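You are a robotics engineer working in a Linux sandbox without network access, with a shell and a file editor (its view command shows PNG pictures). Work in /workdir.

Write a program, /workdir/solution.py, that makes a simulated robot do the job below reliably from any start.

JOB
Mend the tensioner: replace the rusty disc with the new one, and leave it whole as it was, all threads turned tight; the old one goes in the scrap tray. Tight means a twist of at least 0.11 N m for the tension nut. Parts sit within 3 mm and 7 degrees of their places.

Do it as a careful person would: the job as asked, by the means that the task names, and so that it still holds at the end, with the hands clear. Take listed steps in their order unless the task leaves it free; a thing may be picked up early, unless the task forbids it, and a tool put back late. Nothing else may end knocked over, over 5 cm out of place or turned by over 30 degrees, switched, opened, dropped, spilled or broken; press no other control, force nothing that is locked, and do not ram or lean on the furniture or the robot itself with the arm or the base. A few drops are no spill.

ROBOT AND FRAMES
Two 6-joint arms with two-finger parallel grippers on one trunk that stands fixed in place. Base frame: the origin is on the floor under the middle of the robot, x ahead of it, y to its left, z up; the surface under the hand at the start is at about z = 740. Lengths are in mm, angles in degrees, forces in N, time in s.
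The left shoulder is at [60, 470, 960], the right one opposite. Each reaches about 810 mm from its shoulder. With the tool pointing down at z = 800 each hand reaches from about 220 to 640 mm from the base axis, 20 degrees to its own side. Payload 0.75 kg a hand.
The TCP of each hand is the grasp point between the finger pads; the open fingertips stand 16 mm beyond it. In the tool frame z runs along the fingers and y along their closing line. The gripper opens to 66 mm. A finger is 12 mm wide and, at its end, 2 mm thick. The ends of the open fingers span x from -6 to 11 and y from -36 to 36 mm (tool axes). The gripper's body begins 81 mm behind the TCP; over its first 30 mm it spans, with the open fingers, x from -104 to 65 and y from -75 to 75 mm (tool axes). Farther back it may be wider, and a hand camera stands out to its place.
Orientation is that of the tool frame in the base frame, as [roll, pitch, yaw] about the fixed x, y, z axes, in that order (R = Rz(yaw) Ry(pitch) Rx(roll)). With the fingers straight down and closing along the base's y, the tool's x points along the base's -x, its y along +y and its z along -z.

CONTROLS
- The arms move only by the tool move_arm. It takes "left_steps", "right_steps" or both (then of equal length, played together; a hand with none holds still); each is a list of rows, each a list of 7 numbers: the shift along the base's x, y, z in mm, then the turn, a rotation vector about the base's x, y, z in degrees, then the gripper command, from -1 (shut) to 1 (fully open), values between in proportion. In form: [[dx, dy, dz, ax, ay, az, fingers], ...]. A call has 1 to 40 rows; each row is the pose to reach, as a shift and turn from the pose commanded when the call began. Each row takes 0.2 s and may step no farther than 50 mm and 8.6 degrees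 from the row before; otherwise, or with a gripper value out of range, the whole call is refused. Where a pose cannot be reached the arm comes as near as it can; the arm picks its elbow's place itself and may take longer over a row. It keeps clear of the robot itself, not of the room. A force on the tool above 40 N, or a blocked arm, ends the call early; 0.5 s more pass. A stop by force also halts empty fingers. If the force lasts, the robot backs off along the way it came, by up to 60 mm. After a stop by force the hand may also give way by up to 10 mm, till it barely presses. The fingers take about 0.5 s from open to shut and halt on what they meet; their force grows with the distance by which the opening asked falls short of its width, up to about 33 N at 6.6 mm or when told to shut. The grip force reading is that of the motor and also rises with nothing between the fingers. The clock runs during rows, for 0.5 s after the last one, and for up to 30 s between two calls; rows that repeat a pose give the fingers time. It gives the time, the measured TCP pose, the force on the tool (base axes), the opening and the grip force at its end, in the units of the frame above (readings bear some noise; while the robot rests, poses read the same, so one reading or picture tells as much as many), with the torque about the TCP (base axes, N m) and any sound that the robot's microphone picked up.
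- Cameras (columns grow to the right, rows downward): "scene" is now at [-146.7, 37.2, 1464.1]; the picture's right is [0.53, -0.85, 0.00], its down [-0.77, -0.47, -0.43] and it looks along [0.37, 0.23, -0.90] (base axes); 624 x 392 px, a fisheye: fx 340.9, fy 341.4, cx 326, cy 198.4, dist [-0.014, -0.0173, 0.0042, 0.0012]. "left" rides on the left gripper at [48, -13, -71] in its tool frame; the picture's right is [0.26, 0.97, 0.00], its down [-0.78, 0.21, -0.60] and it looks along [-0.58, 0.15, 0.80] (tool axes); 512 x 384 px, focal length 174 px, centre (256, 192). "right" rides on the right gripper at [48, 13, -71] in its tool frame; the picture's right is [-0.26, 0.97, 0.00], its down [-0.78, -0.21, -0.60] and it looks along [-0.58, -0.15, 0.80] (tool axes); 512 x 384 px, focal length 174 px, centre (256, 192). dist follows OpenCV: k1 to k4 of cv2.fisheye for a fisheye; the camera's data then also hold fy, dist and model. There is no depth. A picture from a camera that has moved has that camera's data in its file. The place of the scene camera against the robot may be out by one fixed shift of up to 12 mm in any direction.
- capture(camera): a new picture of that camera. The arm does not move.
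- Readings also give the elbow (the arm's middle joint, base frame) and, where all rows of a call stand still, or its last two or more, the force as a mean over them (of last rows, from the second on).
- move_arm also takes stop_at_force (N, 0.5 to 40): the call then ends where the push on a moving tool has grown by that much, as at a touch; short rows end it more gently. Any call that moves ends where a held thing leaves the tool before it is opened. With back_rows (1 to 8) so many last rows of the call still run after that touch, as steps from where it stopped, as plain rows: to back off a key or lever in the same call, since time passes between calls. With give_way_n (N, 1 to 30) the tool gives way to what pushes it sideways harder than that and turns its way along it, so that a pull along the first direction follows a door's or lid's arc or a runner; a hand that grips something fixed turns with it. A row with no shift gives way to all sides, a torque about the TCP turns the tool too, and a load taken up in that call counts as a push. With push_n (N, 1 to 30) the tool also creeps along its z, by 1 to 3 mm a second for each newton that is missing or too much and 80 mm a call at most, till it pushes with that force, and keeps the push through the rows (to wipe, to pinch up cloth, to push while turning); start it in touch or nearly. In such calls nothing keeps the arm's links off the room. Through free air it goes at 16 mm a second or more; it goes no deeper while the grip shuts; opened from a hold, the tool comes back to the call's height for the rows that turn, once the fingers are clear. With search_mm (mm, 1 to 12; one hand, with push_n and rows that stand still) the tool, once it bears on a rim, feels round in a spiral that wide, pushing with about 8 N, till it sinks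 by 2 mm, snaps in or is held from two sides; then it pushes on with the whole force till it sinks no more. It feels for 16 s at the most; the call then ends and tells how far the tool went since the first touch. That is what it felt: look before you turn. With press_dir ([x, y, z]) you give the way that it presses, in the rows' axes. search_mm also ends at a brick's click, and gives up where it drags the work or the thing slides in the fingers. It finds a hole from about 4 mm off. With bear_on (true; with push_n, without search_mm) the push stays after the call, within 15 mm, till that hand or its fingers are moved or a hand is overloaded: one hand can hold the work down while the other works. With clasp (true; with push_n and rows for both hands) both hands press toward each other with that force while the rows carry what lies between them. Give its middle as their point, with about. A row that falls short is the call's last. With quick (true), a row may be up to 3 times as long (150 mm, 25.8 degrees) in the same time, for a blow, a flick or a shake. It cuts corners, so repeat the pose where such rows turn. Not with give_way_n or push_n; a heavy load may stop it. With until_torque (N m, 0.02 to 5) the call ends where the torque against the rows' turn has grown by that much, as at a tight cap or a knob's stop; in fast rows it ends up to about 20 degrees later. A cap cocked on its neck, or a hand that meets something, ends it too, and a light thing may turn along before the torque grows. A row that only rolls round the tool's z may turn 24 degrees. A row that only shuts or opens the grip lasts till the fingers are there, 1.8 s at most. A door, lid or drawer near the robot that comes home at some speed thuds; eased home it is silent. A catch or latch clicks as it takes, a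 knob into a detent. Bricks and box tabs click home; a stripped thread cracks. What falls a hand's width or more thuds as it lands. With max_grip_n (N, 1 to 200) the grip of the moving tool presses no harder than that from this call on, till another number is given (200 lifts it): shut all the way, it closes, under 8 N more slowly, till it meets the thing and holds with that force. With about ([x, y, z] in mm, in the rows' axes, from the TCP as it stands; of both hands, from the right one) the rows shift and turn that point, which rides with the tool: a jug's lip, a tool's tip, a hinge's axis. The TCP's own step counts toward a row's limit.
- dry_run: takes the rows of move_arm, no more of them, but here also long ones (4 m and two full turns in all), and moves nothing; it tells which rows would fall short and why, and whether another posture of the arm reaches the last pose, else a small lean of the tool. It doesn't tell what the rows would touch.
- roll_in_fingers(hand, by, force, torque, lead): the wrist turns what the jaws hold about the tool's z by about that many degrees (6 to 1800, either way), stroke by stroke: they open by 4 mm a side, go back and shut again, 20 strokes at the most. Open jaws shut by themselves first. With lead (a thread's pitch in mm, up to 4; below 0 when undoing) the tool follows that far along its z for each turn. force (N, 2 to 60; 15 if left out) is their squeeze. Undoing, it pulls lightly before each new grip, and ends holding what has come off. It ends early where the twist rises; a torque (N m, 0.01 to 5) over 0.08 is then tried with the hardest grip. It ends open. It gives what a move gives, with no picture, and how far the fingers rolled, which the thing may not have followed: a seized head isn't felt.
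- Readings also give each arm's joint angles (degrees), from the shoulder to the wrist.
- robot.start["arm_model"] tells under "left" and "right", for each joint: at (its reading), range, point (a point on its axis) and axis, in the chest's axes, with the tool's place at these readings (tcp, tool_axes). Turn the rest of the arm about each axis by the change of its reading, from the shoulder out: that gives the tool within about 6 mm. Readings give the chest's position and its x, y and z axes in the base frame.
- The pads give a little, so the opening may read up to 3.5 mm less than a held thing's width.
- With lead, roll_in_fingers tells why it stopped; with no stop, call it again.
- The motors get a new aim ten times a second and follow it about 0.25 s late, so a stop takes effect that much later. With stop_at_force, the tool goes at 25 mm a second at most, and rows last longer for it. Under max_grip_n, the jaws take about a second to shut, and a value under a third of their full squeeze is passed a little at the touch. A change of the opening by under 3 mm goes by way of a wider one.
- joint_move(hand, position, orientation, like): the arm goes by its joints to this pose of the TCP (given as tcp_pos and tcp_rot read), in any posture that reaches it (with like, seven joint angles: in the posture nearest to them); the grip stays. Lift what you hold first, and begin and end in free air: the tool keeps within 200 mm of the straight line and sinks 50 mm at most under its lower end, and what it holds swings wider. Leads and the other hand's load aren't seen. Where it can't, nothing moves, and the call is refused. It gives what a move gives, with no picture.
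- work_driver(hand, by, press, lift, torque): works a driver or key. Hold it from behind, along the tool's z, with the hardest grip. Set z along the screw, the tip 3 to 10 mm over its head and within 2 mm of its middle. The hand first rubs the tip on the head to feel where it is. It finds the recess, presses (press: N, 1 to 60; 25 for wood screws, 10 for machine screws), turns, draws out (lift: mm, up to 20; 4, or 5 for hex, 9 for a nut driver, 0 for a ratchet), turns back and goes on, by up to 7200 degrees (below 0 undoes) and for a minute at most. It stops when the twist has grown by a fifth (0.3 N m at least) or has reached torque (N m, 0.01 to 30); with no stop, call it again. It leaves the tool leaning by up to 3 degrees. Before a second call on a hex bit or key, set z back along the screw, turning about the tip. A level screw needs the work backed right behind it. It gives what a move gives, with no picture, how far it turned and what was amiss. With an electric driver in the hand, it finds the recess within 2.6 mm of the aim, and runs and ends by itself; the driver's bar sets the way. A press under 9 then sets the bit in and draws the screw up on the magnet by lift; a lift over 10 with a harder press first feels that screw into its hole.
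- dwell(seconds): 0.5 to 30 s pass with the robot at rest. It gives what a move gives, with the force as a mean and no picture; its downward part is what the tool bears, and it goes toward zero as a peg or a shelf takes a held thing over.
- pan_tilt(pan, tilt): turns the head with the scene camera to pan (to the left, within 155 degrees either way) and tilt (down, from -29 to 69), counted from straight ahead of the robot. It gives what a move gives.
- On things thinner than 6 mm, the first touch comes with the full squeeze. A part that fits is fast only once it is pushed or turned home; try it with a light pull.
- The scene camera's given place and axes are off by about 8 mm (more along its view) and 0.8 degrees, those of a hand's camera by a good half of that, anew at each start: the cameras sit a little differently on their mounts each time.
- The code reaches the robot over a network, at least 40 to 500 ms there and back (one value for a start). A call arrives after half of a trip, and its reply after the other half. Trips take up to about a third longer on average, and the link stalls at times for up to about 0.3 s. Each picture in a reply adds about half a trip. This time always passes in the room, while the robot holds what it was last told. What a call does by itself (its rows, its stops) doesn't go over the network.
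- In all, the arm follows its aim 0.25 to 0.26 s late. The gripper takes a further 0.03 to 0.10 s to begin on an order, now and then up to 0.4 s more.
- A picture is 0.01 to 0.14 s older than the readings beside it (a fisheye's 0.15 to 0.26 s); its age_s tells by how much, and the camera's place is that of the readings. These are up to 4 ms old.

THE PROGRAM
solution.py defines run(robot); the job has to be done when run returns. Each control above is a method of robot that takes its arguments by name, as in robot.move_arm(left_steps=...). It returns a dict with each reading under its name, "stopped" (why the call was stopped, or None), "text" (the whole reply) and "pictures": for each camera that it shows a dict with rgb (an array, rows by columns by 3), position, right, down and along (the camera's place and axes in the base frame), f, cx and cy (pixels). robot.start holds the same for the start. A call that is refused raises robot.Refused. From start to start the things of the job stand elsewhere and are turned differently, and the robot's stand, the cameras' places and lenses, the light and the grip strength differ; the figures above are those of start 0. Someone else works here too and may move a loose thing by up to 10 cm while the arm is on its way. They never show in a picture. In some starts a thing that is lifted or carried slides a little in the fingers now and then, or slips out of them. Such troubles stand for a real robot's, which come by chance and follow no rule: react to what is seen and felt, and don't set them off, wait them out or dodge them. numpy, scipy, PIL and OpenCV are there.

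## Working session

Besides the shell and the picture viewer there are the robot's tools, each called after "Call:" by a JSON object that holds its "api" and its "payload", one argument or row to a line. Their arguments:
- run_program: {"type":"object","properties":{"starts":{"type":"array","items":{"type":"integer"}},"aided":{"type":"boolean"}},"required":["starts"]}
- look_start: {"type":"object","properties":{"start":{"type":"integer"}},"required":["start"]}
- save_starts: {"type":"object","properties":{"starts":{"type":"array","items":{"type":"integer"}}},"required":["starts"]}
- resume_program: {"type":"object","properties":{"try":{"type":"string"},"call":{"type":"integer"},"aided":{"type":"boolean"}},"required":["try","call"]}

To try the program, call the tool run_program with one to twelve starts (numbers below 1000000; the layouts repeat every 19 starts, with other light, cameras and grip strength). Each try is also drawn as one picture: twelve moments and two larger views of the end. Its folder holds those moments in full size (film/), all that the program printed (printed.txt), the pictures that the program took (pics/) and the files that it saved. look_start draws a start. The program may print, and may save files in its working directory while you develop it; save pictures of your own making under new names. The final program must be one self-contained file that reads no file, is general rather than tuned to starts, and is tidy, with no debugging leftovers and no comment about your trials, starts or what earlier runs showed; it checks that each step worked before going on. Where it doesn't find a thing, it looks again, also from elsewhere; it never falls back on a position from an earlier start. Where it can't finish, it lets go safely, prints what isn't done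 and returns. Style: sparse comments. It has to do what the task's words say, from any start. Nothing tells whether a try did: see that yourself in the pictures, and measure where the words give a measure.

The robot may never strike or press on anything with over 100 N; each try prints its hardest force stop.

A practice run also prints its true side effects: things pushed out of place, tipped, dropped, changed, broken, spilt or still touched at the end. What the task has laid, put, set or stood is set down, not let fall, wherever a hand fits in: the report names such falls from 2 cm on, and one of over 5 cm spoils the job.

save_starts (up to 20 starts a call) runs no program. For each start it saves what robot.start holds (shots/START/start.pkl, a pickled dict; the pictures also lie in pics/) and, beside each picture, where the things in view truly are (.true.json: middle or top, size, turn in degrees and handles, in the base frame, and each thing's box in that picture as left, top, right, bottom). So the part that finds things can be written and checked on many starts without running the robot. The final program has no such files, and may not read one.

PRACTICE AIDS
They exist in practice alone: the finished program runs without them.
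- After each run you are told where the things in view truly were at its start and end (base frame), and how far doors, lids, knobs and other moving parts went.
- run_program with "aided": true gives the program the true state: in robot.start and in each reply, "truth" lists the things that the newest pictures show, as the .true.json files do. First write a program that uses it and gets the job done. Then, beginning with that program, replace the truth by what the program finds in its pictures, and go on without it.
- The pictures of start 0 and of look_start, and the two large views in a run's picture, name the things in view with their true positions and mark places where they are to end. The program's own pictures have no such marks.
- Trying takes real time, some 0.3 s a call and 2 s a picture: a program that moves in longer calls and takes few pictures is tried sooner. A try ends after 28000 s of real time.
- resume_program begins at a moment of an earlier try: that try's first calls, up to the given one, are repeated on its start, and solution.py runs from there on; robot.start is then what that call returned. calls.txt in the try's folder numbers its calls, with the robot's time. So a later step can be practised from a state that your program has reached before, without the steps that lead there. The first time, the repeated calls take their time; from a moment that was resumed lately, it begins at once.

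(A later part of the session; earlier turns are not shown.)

```bash
cd /workdir && sed -n 1,420p solution.py
```

```text
"""Mend the thread tensioner: strip the post, scrap the rusty disc, rebuild with the new one.

Positions are in the kit frame (mm): origin on the floor under the post, x toward the
board's nearer long edge, z up. The hand cameras tie each arm to that frame.
"""
from contextlib import suppress
from dataclasses import dataclass, field
from functools import partial

import cv2
import numpy as np
from scipy.spatial.transform import Rotation

TABLE, BOARD, PLATE, POST_TOP = 740.0, 748.0, 782.3, 841.0
BOARD_LO, BOARD_HI = (-130.0, -190.0, TABLE), (70.0, 190.0, BOARD)
PLATE_LO, PLATE_HI = (-29.95, -44.95, 768.0), (29.95, 44.95, PLATE)
BOARD_BOX, PLATE_BOX = (BOARD_LO, BOARD_HI, 0.5, (36, 68)), (PLATE_LO, PLATE_HI, 1.55, (16, 24))
TRAY_FLOOR, TRAY_RIM = 752.0, 770.0
TRAY_BOX = ((-45.0, -55.0, BOARD), (45.0, 55.0, TRAY_RIM), 1.0, (16, 20))
BOARD_TINT = np.array([0.72, 1.0, 1.2])
ZONE = ((-230, -300), (180, 300))
OPEN, TIP = 66.0, 16.3
UP = np.array([0.0, 0.0, 1.0])
JOINTS = [0, 1, 3, 4, 5, 6]


class Trouble(Exception):
    """A step that could not be done."""


class Slip(Exception):
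    """A part is not where it was thought to be."""


def rot(vector):
    return cv2.Rodrigues(np.radians(np.array(vector, float)))[0]


def rotvec(matrix):
    return Rotation.from_matrix(matrix).as_rotvec(degrees=True)


def from_rpy(angles):
    return Rotation.from_euler("xyz", angles, degrees=True).as_matrix()


def from_axes(axes):
    u, _, v = np.linalg.svd(np.array(axes, float).T)
    return u @ v


def down(heading, lean=0.0):
    """Fingers down, the hand camera looking toward this heading, the tips leaning that way."""
    return rot([0, 0, heading]) @ np.diag([-1.0, 1.0, -1.0]) @ rot([0, -lean, 0])


def norm(v):
    return np.linalg.norm(v, axis=-1)


def unit(v):
    return v / (norm(v)[..., None] + 1e-12)


def angle_between(a, b):
    return np.degrees(np.arccos(np.clip(a @ b, -1, 1)))


def robust_fit(residuals, x, prior, information, scale, sigma, rounds=4):
    """Gauss-Newton with Cauchy weights and a Gaussian prior; gives x and its information."""
    x = np.array(x, float)
    for _ in range(rounds):
        r = residuals(x)
        jac = np.array([(residuals(x + 0.01 * e) - r) / 0.01 for e in np.eye(len(x))]).T
        weighted = jac.T / (1 + (r / scale) ** 2) / sigma ** 2
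        total = weighted @ jac + information
        x -= np.linalg.solve(total, weighted @ r + information @ (x - prior))
    return x, total


class View:
    """A picture with its camera's place and axes."""

    def __init__(self, picture):
        self.rgb = np.asarray(picture["rgb"], np.float32)
        self.mask = np.zeros(self.rgb.shape[:2], np.uint8)
        self.focal = np.array([picture["f"], picture.get("fy", picture["f"])])
        self.centre = np.array([picture["cx"], picture["cy"]]) - 0.5
        self.dist = picture["dist"] if picture.get("model") == "fisheye" else None
        self.pose = (np.array(picture["position"], float),
                     from_axes([picture["right"], picture["down"], picture["along"]]))

    def balance(self, cast):
        self.rgb = np.minimum(self.rgb / cast, 255 / cast.max()).astype(np.float32)

    def project(self, points, pose=None):
        place, axes = pose or self.pose
        local = (points - place) @ axes
        flat = local[..., :2] / np.maximum(local[..., 2:], 1e-2)
        if self.dist is not None:
            angle = np.arctan(norm(flat))[..., None]
            bend = 1 + sum(k * angle ** (2 * i + 2) for i, k in enumerate(self.dist))
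            flat = unit(flat) * angle * bend
        return flat * self.focal + self.centre

    def hide(self, corners):
        """Note that a convex thing with these corners covers part of the picture."""
        hull = cv2.convexHull(self.project(corners).round().astype(np.int32))
        cv2.fillConvexPoly(self.mask, hull, 255)
        cv2.polylines(self.mask, [hull], True, 255, 2)

    def hidden(self, pixels):
        return (self.sample(pixels[None], self.mask)[0] > 0) | ~self.inside(pixels)

    def inside(self, pixels, margin=3):
        size = np.array(self.rgb.shape[1::-1])
        return ((pixels > margin) & (pixels < size - 1 - margin)).all(-1)

    def sample(self, pixels, image=None):
        grid = np.clip(pixels, -9, 9999).astype(np.float32)
        return cv2.remap(self.rgb if image is None else image, grid[..., 0], grid[..., 1],
                         cv2.INTER_LINEAR, borderMode=cv2.BORDER_CONSTANT)

    def misfit(self, points, pixels, normals, pose=None):
        return ((self.project(points, pose) - pixels) * normals).sum(1)

    def edges(self, outline, reach, strength, pose=None):
        """Seek the strongest edge across each outline sample: pixels, normals, found."""
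        points, tangents, outward = outline
        pixels = self.project(points, pose)
        normals = unit(self.project(points + 0.1 * tangents, pose) - pixels)[:, ::-1] * [1, -1]
        side = ((self.project(points + 0.1 * outward, pose) - pixels) * normals).sum(1)
        normals *= np.sign(side)[:, None]
        steps = np.arange(-reach - 3.5, reach + 3.6, 0.5)
        line = pixels[:, None] + steps[:, None] * normals[:, None]
        colour = self.sample(line)
        slope, valid = strength(colour[:, :-10], colour[:, 6:-4] - colour[:, 4:-6], colour[:, 10:])
        peak = (slope >= np.roll(slope, 1, 1)) & (slope >= np.roll(slope, -1, 1))
        score = np.where(valid & peak & self.inside(line[:, 5:-5]), slope, 0)[:, 2:-2]
        best = score.argmax(1) + 2
        around = np.arange(-2, 3)
        weight = np.take_along_axis(slope, best[:, None] + around, 1)
        weight = np.maximum(weight - 0.4 * weight[:, 2:3], 0)
        offset = steps[5:-5][best] + 0.5 * (weight @ around) / (weight.sum(1) + 1e-6)
        return pixels + offset[:, None] * normals, normals, score.max(1) > 7


def unmoved(before, after, pixel, half):
    """Whether two pictures show the same pattern at the same place round a pixel."""
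    old, new = (cv2.getRectSubPix(np.log(view.rgb.mean(-1) + 25), (2 * size + 1,) * 2, tuple(pixel.round()))
                for view, size in ((before, half), (after, half + 6)))
    old, new = (patch - cv2.GaussianBlur(patch, (0, 0), 3) for patch in (old, new))
    _, likeness, _, peak = cv2.minMaxLoc(cv2.matchTemplate(new, old, cv2.TM_CCOEFF_NORMED))
    return likeness > 0.35 and norm(np.subtract(peak, 6)) < 1.2


def blueness(colour):
    return (colour[..., 2] - colour[..., 0]) / (colour[..., 2] + colour[..., 0] + 10)


def board_edge(inner, step, outer):
    valid = ((blueness(inner) > blueness(outer) + 0.08) & (inner[..., 2] > 35)
             & (outer[..., 0] > inner[..., 0] + 45) & (outer[..., 1] > 0.8 * outer[..., 0]))
    return step[..., 0], valid


def plate_edge(inner, step, outer):
    valid = ((blueness(outer) > blueness(inner) + 0.07) & (outer[..., 2] > 40)
             & (inner[..., 0] > outer[..., 0] + 20) & (inner[..., 1] > 70))
    return -step[..., 0], valid


def finger_edge(dark, inner, step, outer):
    return step.mean(-1) * 70 / dark, (inner.max(-1) < dark) & (outer.max(-1) > 0.86 * dark)


def box_outline(eye, lo, hi, radius, counts):
    """Samples of the silhouette along the four sides of a box with rounded edges."""
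    points, tangents, outward = [], [], []
    for across, along in ((0, 1), (1, 0)):
        for sign, edge in ((-1, lo[across] + radius), (1, hi[across] - radius)):
            p = np.zeros((counts[along], 3))
            p[:, across] = edge
            p[:, along] = np.linspace(lo[along] + 6, hi[along] - 6, counts[along])
            p[:, 2] = lo[2] + radius if sign * (eye[across] - edge) > radius else hi[2] - radius
            t = np.tile(np.eye(3)[along], (len(p), 1))
            n = unit(np.cross(p - eye, t))
            n *= sign * np.sign(n[:, across:across + 1])
            points.append(p + radius * n)
            tangents.append(t)
            outward.append(n)
    return np.vstack(points), np.vstack(tangents), np.vstack(outward)


def seen_from(pose, spot):
    """A pose as seen from a thing that stands at spot = (x, y, yaw)."""
    axes = rot([0, 0, spot[2]])
    return (pose[0] - [spot[0], spot[1], 0]) @ axes, axes.T @ pose[1]


def box_edges(view, pose, reach, box, strength):
    """Points of a box's outline with the edge pixels found for them and their weighted normals."""
    outline = box_outline(pose[0], *box)
    pixels, normals, found = view.edges(outline, reach, strength, pose)
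    if strength is plate_edge:
        normals[outline[2][:, 2] < -0.02] *= 0.25  # shadow blurs the plate's lower edges
    return outline[0][found], pixels[found], normals[found]


def colour_cast(view):
    """How far the board's colour is off in each channel."""
    rim, _, outward = box_outline(9999 * UP, *BOARD_BOX)
    inner, outer = view.sample(view.project(np.array([rim - 8 * outward, rim + 15 * outward])))
    inner = inner[board_edge(inner, inner, outer)[1]]
    return np.median(inner / (inner[:, 1:2] + 0.1), 0) / BOARD_TINT if len(inner) > 30 else np.ones(3)


def finger_outline(gap):
    """Samples of the fingertips' silhouette in the tool frame."""
    points, tangents, outward = [], [], []
    for s in (-1, 1):
        y = s * gap / 2
        for start, along, lengths, out in (
                ([8.56, y + 2.52 * s, 14.97], [0.195, 0.454 * s, -1], (2, 16, 10), [0, s, 0.5]),
                ([8.56, y, 14.97], [-1, 0, 0], (3, 7, 4), [0, 0, 1]),
                ([-1.05, y + 0.04 * s, 14.96], [-0.361, 0.101 * s, -1], (3, 22, 10), [-1, 0, 0.5])):
            for length in np.linspace(*lengths):
                points.append(np.add(start, length * np.array(along)))
                tangents.append(along)
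                outward.append(out)
    return np.array(points), np.array(tangents, float), np.array(outward, float)


def fit_mount(view, given):
    """The hand camera's true pose in the tool frame, from the fully open fingers."""
    outline, fits = finger_outline(OPEN), []
    information = np.diag(1 / np.array([8, 8, 8, 0.25, 0.25, 0.25]) ** 2)

    def pose(x):
        return given[0] + x[:3], rot(x[3:]) @ given[1]

    def misfit(x):
        return view.misfit(outline[0], pixels, normals, pose(x))[found]

    for dark in (70, 100, 48, 140, 32):
        x = np.zeros(6)
        for reach in (16, 10, 5, 2):
            pixels, normals, found = view.edges(outline, reach, partial(finger_edge, dark), pose(x))
            x, _ = robust_fit(misfit, x, 0, information, reach / 5, reach / 5)
        fits.append(((np.abs(misfit(x)) < 0.5).sum(), pose(x)))
    agreeing, mount = max(fits, key=lambda fit: fit[0])
    return mount if agreeing >= 34 else None


def top_view(view, height, lo, hi, step):
    """The picture laid on a level plane: colours and the points they belong to."""
    x, y = np.meshgrid(np.arange(lo[0], hi[0], step), np.arange(lo[1], hi[1], step), indexing="ij")
    points = np.stack([x, y, np.full(x.shape, height)], -1)
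    return view.sample(view.project(points)), points


def largest_blob(mask):
    count, labels, stats, _ = cv2.connectedComponentsWithStats(mask.astype(np.uint8))
    return labels == 1 + stats[1:, cv2.CC_STAT_AREA].argmax() if count > 1 else mask


def rim_contrast(view, light, shifts, axes, lo, hi):
    """Brightness outside less that inside along a box's rim, for each place of the box."""
    rim, _, outward = box_outline(9999 * UP, lo, hi, 0.5, (8, 12))
    outer, inner = (view.sample(view.project(shifts[:, None] + (rim + d * outward) @ axes.T), light)
                    for d in (5, -5))
    return outer - inner


def find_kit(view):
    """The kit frame in the base frame (origin, axes) from the scene camera, or None."""
    colour, points = top_view(view, BOARD, (100, -600), (800, 600), 2.0)
    tint = np.log(cv2.blur(colour, (3, 3)) + 10) @ [-1, 0.75, 0.25]
    blobs = [largest_blob(tint > least) for least in np.arange(0.02, 0.5, 0.025)]
    boxes = [cv2.minAreaRect(points[blob][:, :2].astype(np.float32)) for blob in blobs if blob.sum() > 3500]
    boxes = [box for box in boxes if 345 < max(box[1]) < 420 and min(box[1]) < 230]
    if not boxes:
        return None
    middle, size, angle = boxes[len(boxes) // 2]
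    angle += 90 if size[0] > size[1] else 0
    light = cv2.GaussianBlur(view.rgb.min(-1), (0, 0), 0.8) * 240 / float(np.percentile(colour.min(-1), 85) + 1)
    shifts = np.array([(middle[0] + x, middle[1] + y, 0)
                       for x in range(-70, 71, 2) for y in range(-70, 71, 2)])
    best = (0, None)
    for yaw in (angle, angle + 180):
        axes, score = rot([0, 0, yaw]), 0
        for lo, hi, sign in ((BOARD_LO, BOARD_HI, 1), (PLATE_LO, PLATE_HI, -1)):
            score = score + np.clip(sign * rim_contrast(view, light, shifts, axes, lo, hi), -20, 120).mean(1)
        if score.max() > best[0]:
            best = (score.max(), (shifts[score.argmax()], axes))
    return best[1] if best[0] > 70 else None


@dataclass(eq=False)
class Part:
    """A round part; rim and hole are what shows of it, measured from its middle."""
    name: str
    radius: float
    height: float
    seat: float  # height of its middle on the post
    hold: tuple  # its middle in the tool frame when gripped
    rim: tuple  # radius, lower and upper end
    hole: tuple  # radius, height
    hues: tuple
    slant: float  # degrees that the hand may lean to put it on
    place: np.ndarray = None
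    axis: np.ndarray = None
    on_post: bool = True
    decoys: list = field(default_factory=list)  # places where a closer look did not find it

    def depth(self, axis):
        """How far it reaches below its middle."""
        return self.height / 2 * abs(axis[2]) + self.radius * norm(axis[:2])


def frame(axis):
    first = unit(np.cross([0.3, 1, 0.01], axis))
    return np.array([first, np.cross(axis, first), axis]).T


def ring(axis, count):
    angle = np.arange(count) * 2 * np.pi / count
    return np.c_[np.cos(angle), np.sin(angle)] @ frame(axis)[:, :2].T


def rim_outline(part, place, axis, eye):
    """Samples of a part's silhouette: two arcs and two straight sides."""
    radius, low, high = part.rim
    sight = eye - place
    near, far = (high, low) if sight @ axis > 0 else (low, high)
    spokes = ring(axis, 48)
    ends = np.where(spokes @ sight > radius, far, near)
    points, tangents = [place + radius * spokes + np.outer(ends, axis)], [np.cross(axis, spokes)]
    level = sight - (sight @ axis) * axis
    count = int((high - low) * norm(level) / norm(sight) / 2)
    if norm(level) > radius and count:
        for sign in (-1, 1):
            spoke = rot(axis * sign * np.degrees(np.arccos(radius / norm(level)))) @ unit(level)
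            points.append(place + radius * spoke + np.outer(np.linspace(low, high, count + 2)[1:-1], axis))
            tangents.append(np.tile(axis, (count, 1)))
    points = np.vstack(points)
    return points, np.vstack(tangents), points - place


def hole_outline(part, place, axis, eye):
    facing = unit(eye - place) @ axis
    spokes = ring(axis, 20)
    return place + np.sign(facing) * part.hole[1] * axis + part.hole[0] * spokes, np.cross(axis, spokes), spokes


def rim_edge(inner, step, outer):
    """Against the board the hue tells, whatever the shadows; elsewhere how sharp a change is."""
    blue = blueness(outer) > 0.13
    hue = (step[..., 2] * outer[..., 0] - step[..., 0] * outer[..., 2]) / (outer[..., 0] + outer[..., 2] + 10) ** 2
    towards = (step * unit(outer - inner)).sum(-1) / (outer.max(-1) + 10)
    sharp = norm(step - 0.12 * (outer - inner)) / (outer.max(-1) + 10)
    light = outer[..., 0] > 70
    red = is_red(outer) & ~is_red(inner)
    return np.where(blue, 600 * hue, np.where(red, 150 * towards, 110 * sharp)), blue | light | red


def hole_edge(inner, step, outer):
    rise = 200 * step / (inner + outer + 30).max(-1, keepdims=True)
    return np.maximum(rise.max(-1), -0.7 * rise.min(-1)), True


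def finger_points(gap, heights):
    return np.array([(x, side * (gap / 2 + y), TIP - h) for side in (-1, 1) for h in heights
                     for x in (-0.6 - 0.361 * h, 8.3 + 0.195 * h) for y in (0, 2 + 0.45 * h)])


def fit_part(view, part, place, axis, slack, tilt, widest=5):
    """Refine a part's pose by its edges: place, axis and the share of them that agree.

    slack is a matrix of how far it may have shifted (mm), tilt how far it may lean (degrees),
    widest how far off its edges are sought (pixels).
    """
    axes, eye, x = frame(axis), view.pose[0], np.zeros(5)
    information = np.diag([0, 0, 0, tilt ** -2.0, tilt ** -2.0])
    information[:3, :3] = np.linalg.inv(slack @ slack.T)

    def turn(x):
        return rot(axes[:, :2] @ x[3:])

    def misfit(x):
        return view.misfit(place + x[:3] + local @ turn(x).T, pixels, normals)[found]

    for reach in [reach for reach in (14, 8, 5, 3, 2, 1.5) if reach <= widest]:
        matches = []
        for shape, strength in ((rim_outline, rim_edge), (hole_outline, hole_edge)):
            outline = shape(part, place + x[:3], turn(x) @ axis, eye)
            matches.append(((outline[0] - place - x[:3]) @ turn(x), *view.edges(outline, reach, strength)))
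        local, pixels, normals, found = (np.concatenate(each) for each in zip(*matches))
        visible = ~view.hidden(pixels)
        found &= visible
        x, _ = robust_fit(misfit, x, 0, information, reach / 4, 0.3 + reach / 4, 3)
    return place + x[:3], turn(x) @ axis, (np.abs(misfit(x)) < 0.6).sum() / max(visible.sum(), 45)


def floor(spot, tray=None):
    """Height of the table, the board or the tray's floor under a spot."""
    spot = np.asarray(spot)[..., :2]
    height = np.where(((spot > BOARD_LO[:2]) & (spot < BOARD_HI[:2])).all(-1), BOARD, TABLE)
    if tray is None:
        return height
    local = (spot - tray[:2]) @ rot(tray[2] * UP)[:2, :2]
    return np.where((np.abs(local) < TRAY_BOX[1][:2]).all(-1), TRAY_FLOOR, height)


def is_red(colour):
    red, green, blue = np.moveaxis(colour, -1, 0)
    return (red > 60) & (red > 1.7 * green) & (blue > 0.8 * green - 3)


def is_bare(view, spot, radius, is_ground):
```

```bash
cd /workdir && sed -n 420,980p solution.py
```

```text
def is_bare(view, spot, radius, is_ground):
    """Whether all that shows within a radius of the spot has the ground's colour."""
    patch = view.project(np.vstack([spot + share * radius * ring(UP, 16) for share in (0.3, 0.65, 1)]))
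    return (is_ground(view.sample(patch[None])[0]) | view.hidden(patch)).mean() > 0.85


def tray_edge(inner, step, outer):
    return step[..., 1] + step[..., 2] - step[..., 0], is_red(inner) & (outer[..., 0] < 1.3 * outer[..., 1])


def fit_box(view, spot, box, strength, reaches):
    """Refine where a box stands (x, y, yaw); also gives how many edge samples agree."""
    def misfit(spot):
        return view.misfit(*edges, seen_from(view.pose, spot))

    prior = np.array(spot, float)
    for reach in reaches:
        edges = box_edges(view, seen_from(view.pose, spot), reach, box, strength)
        spot, _ = robust_fit(misfit, spot, prior, np.eye(3) / 400, reach / 4, 1, 3)
    return spot, (np.abs(misfit(spot)) < 1).sum()


def find_tray(view, known=None):
    colour, points = top_view(view, TRAY_RIM, *ZONE, 2.0)
    red = cv2.morphologyEx(is_red(colour).astype(np.uint8), cv2.MORPH_OPEN, np.ones((3, 3))) > 0
    red = largest_blob(red)
    starts = [] if known is None else [known]
    if red.sum() > 1100:
        middle, _, angle = cv2.minAreaRect(points[red][:, :2].astype(np.float32))
        starts += [(*middle, angle), (*middle, angle + 90)]
    spot, agreeing = max((fit_box(view, start, TRAY_BOX, tray_edge, (14, 8, 4, 2)) for start in starts),
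                         key=lambda fit: fit[1], default=(None, 0))
    return spot if agreeing >= 32 else None


def find_block(view, known):
    """Where the block has got to, by its light plate on a dark foot."""
    light = cv2.GaussianBlur(view.rgb.min(-1), (0, 0), 1.0)
    shifts = np.array([(known[0] + x, known[1] + y, 0) for x in range(-110, 111, 4) for y in range(-110, 111, 4)])
    fits = []
    for yaw in known[2] + np.arange(-90, 90, 7.5):
        score = -rim_contrast(view, light, shifts, rot(yaw * UP), PLATE_LO, PLATE_HI).clip(-70, 20).mean(1)
        fits.append((score.max(), *shifts[score.argmax(), :2], yaw))
    spot, agreeing = fit_box(view, max(fits)[1:], PLATE_BOX, plate_edge, (8, 4, 2))
    return spot if agreeing >= 25 else known


def hue_of(view, place):
    """The commonest kind of colour close round a point."""
    colour = view.sample(view.project(place + 6.5 * ring(unit(view.pose[0] - place), 36))[None])[0] + 2
    red, green, blue = colour.T
    kinds = np.select([(red > 1.45 * green) & (blue > 0.85 * green), red > 1.45 * green,
                       (green > 1.15 * blue) & (green > red), blueness(colour) > 0.14,
                       np.ptp(colour, axis=1) < 0.2 * green + 4],
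                      ["red", "rust", "green", "blue", "grey"], "other").tolist()
    return max(kinds, key=kinds.count)


def stands_out(view, part, place, axis):
    """The share of a part's silhouette that shows against board, table or tray."""
    radius, low, high = part.rim
    rim = view.project(np.vstack([place + radius * ring(axis, 32) + end * axis for end in (low, high)]))
    middle, ways = rim.mean(0), ring(UP, 36)[:, :2]
    reach = (((rim - middle) @ ways.T).max(0) / np.maximum(ways @ ways.T, 1e-3)).min(1)
    steps = max(2.5, 0.2 * reach.mean()) * np.array([[-1], [-0.5], [1]])
    pixels = middle + (reach + steps)[..., None] * ways
    *inner, outer = view.sample(pixels)
    plain = (blueness(outer) > 0.11) | is_red(outer) | (np.ptp(outer, axis=1) < 0.12 * outer[:, 1]) & (outer[:, 1] > 80)
    differs = (norm(inner - outer) > 0.13 * norm(outer)) | (blueness(np.array(inner)) < blueness(outer) - 0.1)
    visible = ~view.hidden(pixels[2])
    return (plain & differs.any(0) & visible).sum() / max(visible.sum(), 22)


def resting_poses(part, spot, tray):
    """Ways in which a part may lie at a spot, the likeliest first: axis and height of the middle."""
    ground = float(floor(spot, tray))
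    poses = [(UP, ground + part.height / 2)]
    beyond = np.r_[spot[:2] - BOARD_HI[:2], BOARD_LO[:2] - spot[:2]]
    if ground != TRAY_FLOOR and -6 < beyond.max() < part.radius + 3:
        tilts = np.radians(np.arange(32, 13, -1))
        along = (BOARD - TABLE) / np.sin(tilts) - part.radius + 1
        overhangs = along * np.cos(tilts) + part.height / 2 * np.sin(tilts)
        tilt = np.interp(beyond.max(), overhangs, tilts)
        axis = np.cos(tilt) * UP + np.sin(tilt) * rot(90 * beyond.argmax() * UP)[:, 0]
        poses.insert(int(beyond.max() < 0), (axis, TABLE + part.depth(axis)))
    if part.height > 0.7 * part.radius:
        poses += [(spoke, ground + part.radius) for spoke in ring(UP, 12)]
    return poses


def by_hole(view, part, place, axis):
    """The place nearby that puts the part's hole on the most distinct dark spot, and how distinct that is."""
    shifts = np.array([(x, y, 0) for x in np.arange(-10, 10.1, 0.8) for y in np.arange(-10, 10.1, 0.8)])
    outline, _, spokes = hole_outline(part, place, axis, view.pose[0])
    inner, outer = (view.sample(view.project(shifts[:, None] + outline + share * part.hole[0] * spokes)).mean(-1) + 10
                    for share in (-0.5, 0.6))
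    darkness = 1 - inner.mean(1) / np.percentile(outer, 15, axis=1)
    return place + shifts[darkness.argmax()], darkness.max()


def fit_loose(view, part, seen, expected, tray=None):
    """The best fit of a part lying on the line of sight through a point, or None."""
    eye, best = view.pose[0], (None, None, 0.45)
    for rest, height in resting_poses(part, seen, tray):
        guess = eye + (seen - eye) * (height - eye[2]) / (seen[2] - eye[2])
        starts = [(guess, 8)]
        if rest[2] > 0.5:
            centred, darkness = by_hole(view, part, guess, rest)
            starts = [(centred, 5)] * int(darkness > 0.15) + starts + [(guess, 14)] * expected
        for start, widest in starts:
            place, axis, share = fit_part(view, part, start, rest, np.diag([6, 6, 1.5]), 5, widest)
            share -= 0.12 * (rest[2] < 0.5)
            sliver = abs(unit(eye - place) @ axis) < 0.25 and part.height <= part.radius
            needed = 0.85 if expected else 1.65 if sliver else 1.45
            if (share > best[2] + 0.02 and hue_of(view, place) in part.hues and angle_between(axis, rest) < 20
                    and share + stands_out(view, part, place, axis) > needed):
                best = (place, axis, share)
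            if best[2] > 0.8:
                return best
    return None if best[0] is None else best


def odd_spots(view, radius):
    """Points where something of about this size stands out from board, table or tray."""
    step = 1.5
    colour, points = top_view(view, BOARD, *ZONE, step)
    light = colour.mean(-1)
    table = cv2.medianBlur(light.astype(np.uint8), 61)
    on_board = floor(points) == BOARD
    white = ~on_board & (light > 0.88 * np.maximum(table, 150))
    odd = ~(white | is_red(colour) | (blueness(colour) > 0.13) & (light > 22))

    def mean(image, inner, outer):
        span = np.arange(-int(outer / step), int(outer / step) + 1) * step
        kernel = (np.hypot(*np.meshgrid(span, span)) - (inner + outer) / 2) ** 2 <= (outer - inner) ** 2 / 4
        return cv2.filter2D(image.astype(np.float32), -1, kernel / kernel.sum())

    blob = mean(odd, 0, radius) - 1.5 * mean(odd, radius + 5, radius + 12)
    hole = 1 - (mean(light, 0, 2.5) + 10) / (mean(light, 5, 10) + 10)
    shown = cv2.erode(view.sample(view.project(points), 255 - view.mask), np.ones((7, 7))) > 0
    spots = []
    for response, least, height in ((blob * shown, 0.25, BOARD + 7), (hole * shown, 0.18, BOARD + 5)):
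        for _ in range(10):
            _, peak, _, (j, i) = cv2.minMaxLoc(response)
            if peak < least:
                break
            cv2.circle(response, (j, i), 10, 0, -1)
            spots.append(points[i, j] + (view.pose[0] - points[i, j]) * (height - BOARD) / (view.pose[0][2] - BOARD))
    return spots


class Chain:
    """Kinematics of one arm in the base frame; angles in degrees."""

    def __init__(self, model, chest):
        self.zero = np.array(model["at"])[JOINTS]
        self.ranges = np.array(model["range"])[JOINTS]
        self.points = np.array(model["point"])[JOINTS] + chest
        self.axes = unit(np.array(model["axis"])[JOINTS])
        self.tool = (np.array(model["tcp"]) + chest, from_axes(model["tool_axes"]))
        self.shoulder = self.points[1]
        self.span = norm(self.points[2] - self.points[1]) + norm(self.points[4] - self.points[2])
        self.hand = norm(self.tool[0] - self.points[4])

    def forward(self, q, jacobian=False):
        turn, shift, axes, points = np.eye(3), np.zeros(3), [], []
        for axis, point, angle in zip(self.axes, self.points, q - self.zero):
            axes.append(turn @ axis)
            points.append(turn @ point + shift)
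            step = rot(axis * angle)
            turn, shift = turn @ step, shift + turn @ (point - step @ point)
        pose = (turn @ self.tool[0] + shift, turn @ self.tool[1])
        if not jacobian:
            return pose
        return pose, np.vstack([np.radians(np.cross(axes, pose[0] - points)).T, np.array(axes).T])

    def inverse(self, pose, q):
        q = np.array(q, float)
        for _ in range(60):
            (place, axes), jac = self.forward(q, True)
            error = np.r_[pose[0] - place, rotvec(pose[1] @ axes.T)]
            if np.abs(error).max() < 2e-3:
                break
            step = np.linalg.solve(jac.T @ jac + 1e-3 * np.eye(6), jac.T @ error)
            q += step * min(1, 8 / np.abs(step).max())
            q[2] = max(q[2], 16.0)
        return q

    def blend(self, q, pose):
        """Joint angles made finer by the pose reading."""
        (place, axes), jac = self.forward(q, True)
        weighted = jac.T * np.array([0.3, 0.3, 0.3, 0.7, 0.7, 0.7])
        error = np.r_[pose[0] - place, rotvec(pose[1] @ axes.T)]
        return q + np.linalg.solve(weighted @ jac + np.eye(6), weighted @ error)


class Arm:
    """One arm, moved by its joints with allowance for their sag and friction."""

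    def __init__(self, robot, side):
        self.robot, self.side = robot, side
        self.sign = 1 if side == "left" else -1
        self.chain = Chain(robot.start["arm_model"][side], np.round(robot.start["chest position"]))
        self.spin = np.sign(self.chain.axes[5] @ self.chain.tool[1][:, 2])
        self.kit = (np.zeros(3), np.eye(3))
        self.error = np.zeros(12)  # joint offsets, a shift of the whole arm, the block's x, y and yaw
        self.doubt = np.diag(np.array([1.5, 0.6, 0.6, 3, 2.5, 3, 12, 12, 3, 1, 1, 1]) ** 2.0)
        self.trim = np.zeros((2, 6))
        self.cast = np.ones(3)
        self.opening = OPEN
        self.command = self.looked_from = None
        self.read(robot.start)
        place, axes = self.chain.forward(self.q)
        view = View(robot.start["pictures"][side])
        self.given_mount = (axes.T @ (view.pose[0] - place), axes.T @ view.pose[1])
        self.mount = fit_mount(view, self.given_mount)

    def read(self, reply):
        self.reply = reply
        pose = (np.array(reply[self.side + "_tcp_pos"]), from_rpy(reply[self.side + "_tcp_rot"]))
        self.q = self.chain.blend(np.array(reply[self.side + "_joint angles"])[JOINTS], pose)
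        self.gap = reply[self.side + "_finger_gap"]

    def twist(self):
        """The torque that resists a clockwise turn of the tool, with the joint's friction."""
        return -from_rpy(self.reply[self.side + "_tcp_rot"])[:, 2] @ self.reply[self.side + "_moment"]

    def pose(self, q=None, error=None):
        """The tool's true pose in the kit frame."""
        error = self.error if error is None else error
        place, axes = self.chain.forward((self.q if q is None else q) + error[:6])
        return (place + error[6:9] - self.kit[0]) @ self.kit[1], self.kit[1].T @ axes

    def where(self, point):
        place, axes = self.pose()
        return place + axes @ point

    def shoulder(self):
        return (self.chain.shoulder + self.error[6:9] - self.kit[0]) @ self.kit[1]

    def distance(self, spot):
        """Level distance from the shoulder to a spot."""
        return norm(np.asarray(spot)[..., :2] - self.shoulder()[:2])

    def heading(self, spot):
        way = spot[:2] - self.shoulder()[:2]
        return np.degrees(np.arctan2(way[1], way[0]))

    def within_reach(self, target, axes, point, elbow):
        """These tool axes, leaning outward as far as it takes to keep the elbow bent."""
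        way = target - self.shoulder()
        outward = np.cross(unit(way * [1, 1, 0]), UP)
        limit = self.chain.span * np.cos(np.radians(elbow - 11.3) / 2)
        hand = axes @ (point + self.chain.hand * UP)
        if norm(way - hand) < limit:
            return axes
        lean = 0
        for step in 32 / 2 ** np.arange(10):
            lean += step * (norm(way - rot(outward * (lean + step)) @ hand) > limit)
        return rot(outward * lean) @ axes

    def joints_for(self, target, axes, point, near):
        """Joint readings that put a point of the tool at the target."""
        axes = self.kit[1] @ self.within_reach(target, axes, point, np.interp(target[2], (860, 930), (38, 45)))
        place = self.kit[0] + self.kit[1] @ target - self.error[6:9] - axes @ point
        return self.chain.inverse((place, axes), near + self.error[:6]) - self.error[:6]

    def reaches(self, target, axes, point):
        q = self.joints_for(target, axes, point, self.q * [1, 1, 1, 0, 1, 0])
        return q[2] > 35 and (q > self.chain.ranges[:, 0] + 3).all() and (q < self.chain.ranges[:, 1] - 3).all()

    def lag(self, q, way):
        """Reading less command of each joint when it slides that way (0: at ease)."""
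        lever = norm((self.chain.forward(q)[0] - self.chain.shoulder)[:2])
        sag = np.array([0, 0.003 * lever, 0.35, 0, 0, 0])
        friction = np.array([0.13, 0.0023 * lever, 0.45, 0.15, 0.22, 0.13])
        sag += self.trim.mean(0)
        friction += (self.trim[0] - self.trim[1]) / 2
        return sag - way * friction

    def jump(self, pose):
        """Go to a base-frame pose by the joints, which also fixes what is commanded."""
        angles = Rotation.from_matrix(pose[1]).as_euler("xyz", degrees=True)
        self.read(self.robot.joint_move(hand=self.side, position=pose[0].tolist(), orientation=angles.tolist(),
                                        like=np.insert(self.q, 2, 0.0).tolist()))
        self.command = None if self.reply["stopped"] else pose

    def send(self, commands, openings=None, **options):
        """Play joint commands as rows; False if the call was cut short."""
        if self.command is None:
            self.resume()
        rows = []
        for i, q in enumerate(commands):
            pose = self.chain.forward(q)
            opening = self.opening if openings is None else openings[i]
            rows.append(np.r_[pose[0] - self.command[0], rotvec(pose[1] @ self.command[1].T),
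                              np.clip(2 * opening / OPEN - 1, -1, 1)])
        lead = 1 + int(max(norm(rows[0][:3]) / 45, norm(rows[0][3:6]) / 8))
        rows = [np.r_[rows[0][:6] * i / lead, rows[0][6]] for i in range(1, lead)] + rows
        self.read(self.robot.move_arm(**{self.side + "_steps": np.array(rows).tolist()}, **options))
        self.opening = opening
        self.command = None if self.reply["stopped"] or "out of reach" in self.reply["text"] else pose
        return self.command is not None

    def resume(self):
        for _ in range(3):
            self.jump(self.chain.forward(self.q - self.lag(self.q, 0)))
            if self.command is not None:
                return
        raise Trouble(f"the {self.side} arm is blocked")

    def follow(self, path, learn=True):
        """Take the joints through a list of readings and leave them at ease."""
        path = np.vstack([self.q, path])
        steps = np.diff(path, axis=0)
        busy = np.abs(path - path[0]).max(0) > [0.02, 0.04, 0.1, 0.05, 0.05, 0.2]
        ways = np.sign(steps) * busy
        commands = [path[0] - self.lag(path[0], 0.8 * ways[0])]
        commands += [q - self.lag(q, way) for q, way in zip(path[1:], ways)]
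        commands += [commands[-1], path[-1] - self.lag(path[-1], 0)]
        if not all(self.send(commands[i:i + 36]) for i in range(0, len(commands), 36)):
            return False
        if learn:
            slid = (path[-1] - path[max(0, len(path) - 5)]) * ways[-1] > 0.25
            miss = np.clip(self.q - path[-1], -0.4, 0.4)
            self.trim[(ways[-1] > 0).astype(int), range(6)] += 0.35 * miss * slid
            self.trim = np.clip(self.trim, -0.8, 0.8)
        return True

    def line(self, q, target, axes, point, stride):
        """Joint readings along a straight line from the posture q, the wrist staying in its range."""
        place, start = self.pose(q)
        place = place + start @ point
        swung = rot(np.degrees(np.cross(start[:, 2], axes[:, 2]))) @ start
        spin = rotvec(swung.T @ axes)[2]
        sweep = (self.heading(target) - self.heading(place) + 180) % 360 - 180
        spin -= 360 * round((self.spin * q[5] + spin + sweep) / 360)
        swing = rotvec(axes @ (start @ rot(spin * UP)).T)
        count = int(max(1, np.ceil(norm(target - place) / stride), np.ceil((norm(swing) + abs(spin)) / 6)))
        path = []
        for share in np.arange(1, count + 1) / count:
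            turned = rot(share * swing) @ start @ rot(share * spin * UP)
            q = self.joints_for(place + share * (target - place), turned, point, q)
            path.append(q)
        return path

    def move(self, target, axes, point, stride=20.0, learn=True):
        """Carry a point of the tool along a straight line to the target."""
        return self.follow(self.line(self.q, target, axes, point, stride), learn)

    def nudge(self, target, point, level_only, extra):
        """A small correction of position by the joints that do it most cleanly.

        A joint that sticks is owed an extra push, which is given back for the next nudge.
        """
        error = target - self.where(point)
        joints = [0, 4] if level_only else [0, 4, 1]
        jac = np.zeros((3, 6))
        for j in joints:
            place, axes = self.pose(self.q + 0.1 * np.eye(6)[j])
            jac[:, j] = (place + axes @ point - self.where(point)) / 0.1
        before, step = self.q, np.zeros(6)
        step[joints] = np.linalg.solve(jac[:len(joints), joints], error[:len(joints)])
        extra = extra * (extra * step > 0)
        self.follow([before + np.clip(step + extra, -1.5, 1.5)], learn=False)
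        return np.clip(extra + 0.5 * step, -0.25, 0.25) * ((self.q - before) * step < 0.25 * step ** 2)

    def settle(self, target, axes, point, across, along):
        """Move there and correct until the point is within these level and upright bounds, which slowly widen."""
        for allowed in (1.5, 4.5, 4.5):
            if norm(target - self.where(point)) > 4 or norm(rotvec(axes @ self.pose()[1].T)) > allowed:
                self.move(target, axes, point)
        extra = 0
        for leeway in np.linspace(1, 2, 16):
            error = (target - self.where(point)) / leeway
            if norm(error[:2]) < across and abs(error[2]) < along:
                return True
            if self.q[2] < 36:
                self.move(target, axes, point)
            else:
                extra = self.nudge(target, point, abs(error[2]) < 0.8 * along, extra)
        return False

    def fingers(self, opening, rows=2, **options):
        self.send([self.q - self.lag(self.q, 0)] * rows, [opening] * rows, **options)

    def roll(self, by, opening, stride=23.0, **options):
        """Set the fingers, then turn the last joint alone; positive is anticlockwise from above."""
        count = int(np.ceil(abs(by) / stride))
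        spin = -self.spin * np.eye(6)[5]
        rest = self.q - self.lag(self.q, 0)
        commands = [rest] * (1 if opening == self.opening else 3 if opening else 5)
        commands += [rest + spin * by * (i + 1) / count for i in range(count)]
        before = self.q
        self.send(commands, [opening] * len(commands), **options)
        return (self.q - before) @ spin

    def look(self):
        """A hand picture in the kit frame; its edges correct the arm's calibration."""
        view = View(self.robot.capture(camera=self.side)["pictures"][self.side])
        view.balance(self.cast)
        self.mount = self.mount or fit_mount(view, self.given_mount)
        if self.mount is None:
            return None
        if self.looked_from is None:
            starts = [np.r_[np.zeros(6), x, y, 0, self.error[9:]] for x in (0, -20, 20) for y in (0, -20, 20)]
            fits = [self.match(view, start, (24, 16, 10, 6, 3, 2)) for start in starts]
        else:
            way = 3 + np.abs(self.q - self.looked_from)[:5].sum() + 0.05 * abs(self.q - self.looked_from)[5]
            self.doubt += np.diag(np.repeat([0, 0.01 * way, 0.03 * way, 1.5], 3) ** 2)
            fits = [self.match(view, self.error, reaches) for reaches in ((10, 6, 3, 2), (18, 10, 6, 3, 2))]
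        agreeing, on_plate, error, doubt = max(fits, key=lambda fit: fit[0] + 6 * (fit is fits[0]))
        if agreeing >= (85 if self.looked_from is None else 20):
            self.error, self.doubt, self.looked_from = error, doubt, self.q
        if self.looked_from is None:
            return None
        view.pose, view.tool, view.shows_plate = self.eye(self.error), self.pose(), on_plate >= 15
        for finger in finger_points(self.gap, (0, 60)).reshape(2, -1, 3):
            view.hide(view.tool[0] + finger @ view.tool[1].T)
        cast = colour_cast(view)
        view.balance(cast)
        self.cast *= cast
        return view

    def eye(self, error):
        place, axes = self.pose(error=error)
        return place + axes @ self.mount[0], axes @ self.mount[1]

    def match(self, view, error, reaches):
        def misfit(error):
            eye = self.eye(error)
            return np.r_[view.misfit(*board, eye), view.misfit(*plate, seen_from(eye, error[9:]))]

        information = np.linalg.inv(self.doubt)
        for reach in reaches:
            board = box_edges(view, self.eye(error), reach, BOARD_BOX, board_edge)
            plate = box_edges(view, seen_from(self.eye(error), error[9:]), reach, PLATE_BOX, plate_edge)
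            error, total = robust_fit(misfit, error, self.error, information, reach / 5, 0.4 + reach / 8, 3)
        agree = np.abs(misfit(error)) < 0.5
        return agree.sum(), agree[len(board[0]):] @ norm(plate[2]), error, np.linalg.inv(total)

    def post(self, height):
        return np.r_[self.error[9:11], height]


def hand_points(gap):
    """Samples of the fingers, the gripper's body and the camera in the tool frame."""
    body = [(x, y, -81) for x in np.linspace(-104, 65, 13) for y in np.linspace(-75, 75, 12)]
    camera = [(x, y, -55) for x in np.linspace(35, 85, 5) for y in np.linspace(-40, 40, 7)]
    fingers = finger_points(gap, (0, 8, 16, 26, 38, 50, 62, 74, 86, 96)).reshape(-1, 2, 2, 3)
    return np.vstack([fingers.reshape(-1, 3), fingers.mean(1).reshape(-1, 3), body, camera])


def level_gaps(points, things):
    """Level distance of points from things given as rows of x, y, yaw, half sizes, rounding, top."""
    way = (points[:, None, :2] - things[:, :2]) @ [1, 1j] * np.exp(-1j * np.radians(things[:, 2]))
    out = np.abs(np.stack([way.real, way.imag], -1)) - things[:, 3:5]
    return norm(np.maximum(out, 0)) + np.minimum(out.max(-1), 0) - things[:, 5]


def room(points, things):
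    level, above = level_gaps(points, things), points[:, 2:] - things[:, 6]
    return np.where((level > 0) & (above > 0), np.hypot(level, above), np.maximum(level, above)).min()


class Job:
    SLIDING_GRIP, LIGHT_GRIP, FIRM_GRIP, FULL_GRIP = 8, 11, 24, 200
    TIGHT, TWIST_NOISE = 0.125, 0.03
    FREE_RUN = 1750  # degrees that the nut surely turns between its seat and the thread's end
    MOST_SHIFT = 28

    def __init__(self, robot):
        self.robot = robot
        self.arms = [Arm(robot, side) for side in ("left", "right")]
        disc = (17, 10, 803, np.array([3, 0, 12.8]), (17.2, -1.8, 4.4), (3.3, 5.6))
        self.rusty = Part("rusty disc", *disc, ("rust",), 22)
        self.disc = Part("new disc", *disc, ("grey",), 22, on_post=False)
        self.cup = Part("spring cup", 13, 11, 813.8, np.array([3, 0, 13.3]), (13, -4, 6.8), (3.2, 4.5),
                        ("green",), 15)
        self.spring = Part("tension spring", 8.5, 18, 826, np.array([3.2, 0, 14.3]), (8.1, -7, 8.9), (6.9, 9.1),
                           ("grey", "blue"), 12)
        self.nut = Part("tension nut", 16, 16, 843, np.array([0.7, 0, 7.5]), (15.8, -1, 8.1), (3.2, 9.1),
                        ("grey",), 7)
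        self.parts = [self.rusty, self.disc, self.cup, self.spring, self.nut]
        self.arm = self.worker = self.wanted = self.tray = None
        self.held = self.held_point = self.held_axis = self.held_view = None
        self.upright = self.lean = self.square = None
        self.wound, self.drag, self.twist = 0, [0.06], None

    # Room to move

    def things(self, skip=()):
        """What the hand must keep clear of; the robot's platform and the post come first."""
        arm = self.worker
        x, y, yaw = arm.error[9:]
        platform = (arm.error[6:9] - arm.kit[0]) @ arm.kit[1]
        things = [(*platform[:2], -rotvec(arm.kit[1])[2], 183, 900, 0, 820), (x, y, 0, 0, 0, 7, POST_TOP),
                  (x, y, yaw, 40, 55, 0, 768), (x, y, yaw, 30, 45, 0, PLATE), (x, y, yaw, 12, 38, 0, 792)]
        if self.tray is not None and "tray" not in skip:
            x, y, yaw = self.tray
            for a, b in ((43.5, 0), (-43.5, 0), (0, 53.5), (0, -53.5)):
                wall = rot(yaw * UP) @ [a, b, 0]
                things.append((x + wall[0], y + wall[1], yaw, 45 - abs(a), 55 - abs(b), 0, TRAY_RIM))
        for part in self.parts:
            if part is self.held or part in skip:
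                continue
            if part.on_post:
                things.append((*arm.error[9:], 0, 0, part.radius, part.seat + part.height / 2))
            elif part.place is not None:
                things.append((*part.place[:2], 0, 0, 0, part.radius + 1, part.place[2] + part.depth(part.axis)))
        return np.array(things)

    def stance(self, arm, target, point, gap, penalty, skip=()):
        """The best tool axes for working at a target, with their cost."""
        points, things, options = hand_points(gap) - point, self.things(skip), []
        for turn in range(-130, 131, 10):
            for lean in (self.lean, -36, -28, -20, -10, 10, 20, 28, 36):
                axes = arm.within_reach(target + 20 * UP, down(arm.heading(target) + turn, lean), point, 47)
                placed = target + points @ axes.T
                upper = placed[points[:, 2] < -25]
                free = min(room(placed, things), upper[:, 2].min() - BOARD - 3)
                slant = angle_between(axes[:, 2], -UP)
                cost = (penalty(axes) + 0.01 * abs(turn) + 0.05 * slant + max(0, slant - 36)
                        + 0.15 * max(0, 12 - free) + 3 * max(0, 4 - free) + 0.05 * max(0, placed[:, 0].max() - 200))
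                options.append((cost, axes))
        options.sort(key=lambda option: option[0])
        return next((option for option in options[:60] if arm.reaches(target, option[1], point)),
                    (np.inf, options[0][1]))

    def travel(self, target, axes, point):
        """Go up, across and down to the target, as low as is clear."""
        arm, target = self.arm, np.array(target, float)
        points = hand_points(arm.gap)
        if self.held:
            points = np.vstack([points, self.held_points()])
        things = self.things()
        for _ in range(3):
            place, start = arm.where(point), arm.pose()[1]
            if norm(place - target) < 5 and norm(rotvec(axes @ start.T)) < 8:
                return
            for height in max(place[2], target[2]) + np.arange(0, 150, 10):
                rise = arm.line(arm.q, np.r_[place[:2], height], start, point, 15)
                across = arm.line(rise[-1], np.r_[target[:2], height], axes, point, 22)
                if all(room(at + points @ turned.T, things) > 9 for at, turned in map(arm.pose, across)):
                    break
            arrived = arm.follow(rise + rise[-1:] * 2 + across + across[-1:] * 2
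                                 + arm.line(across[-1], target, axes, point, 15))
            self.check_grip()
            if arrived:
                return
        raise Trouble(f"the {arm.side} arm is blocked")

    def rise(self, height):
        """Raise the fingertips to this height."""
        arm = self.arm
        for _ in range(3):
            tips = arm.where(TIP * UP)
            if tips[2] > height - 3 or arm.move(np.r_[tips[:2], height], arm.pose()[1], TIP * UP, 10, False):
                return

    def use(self, arm):
```

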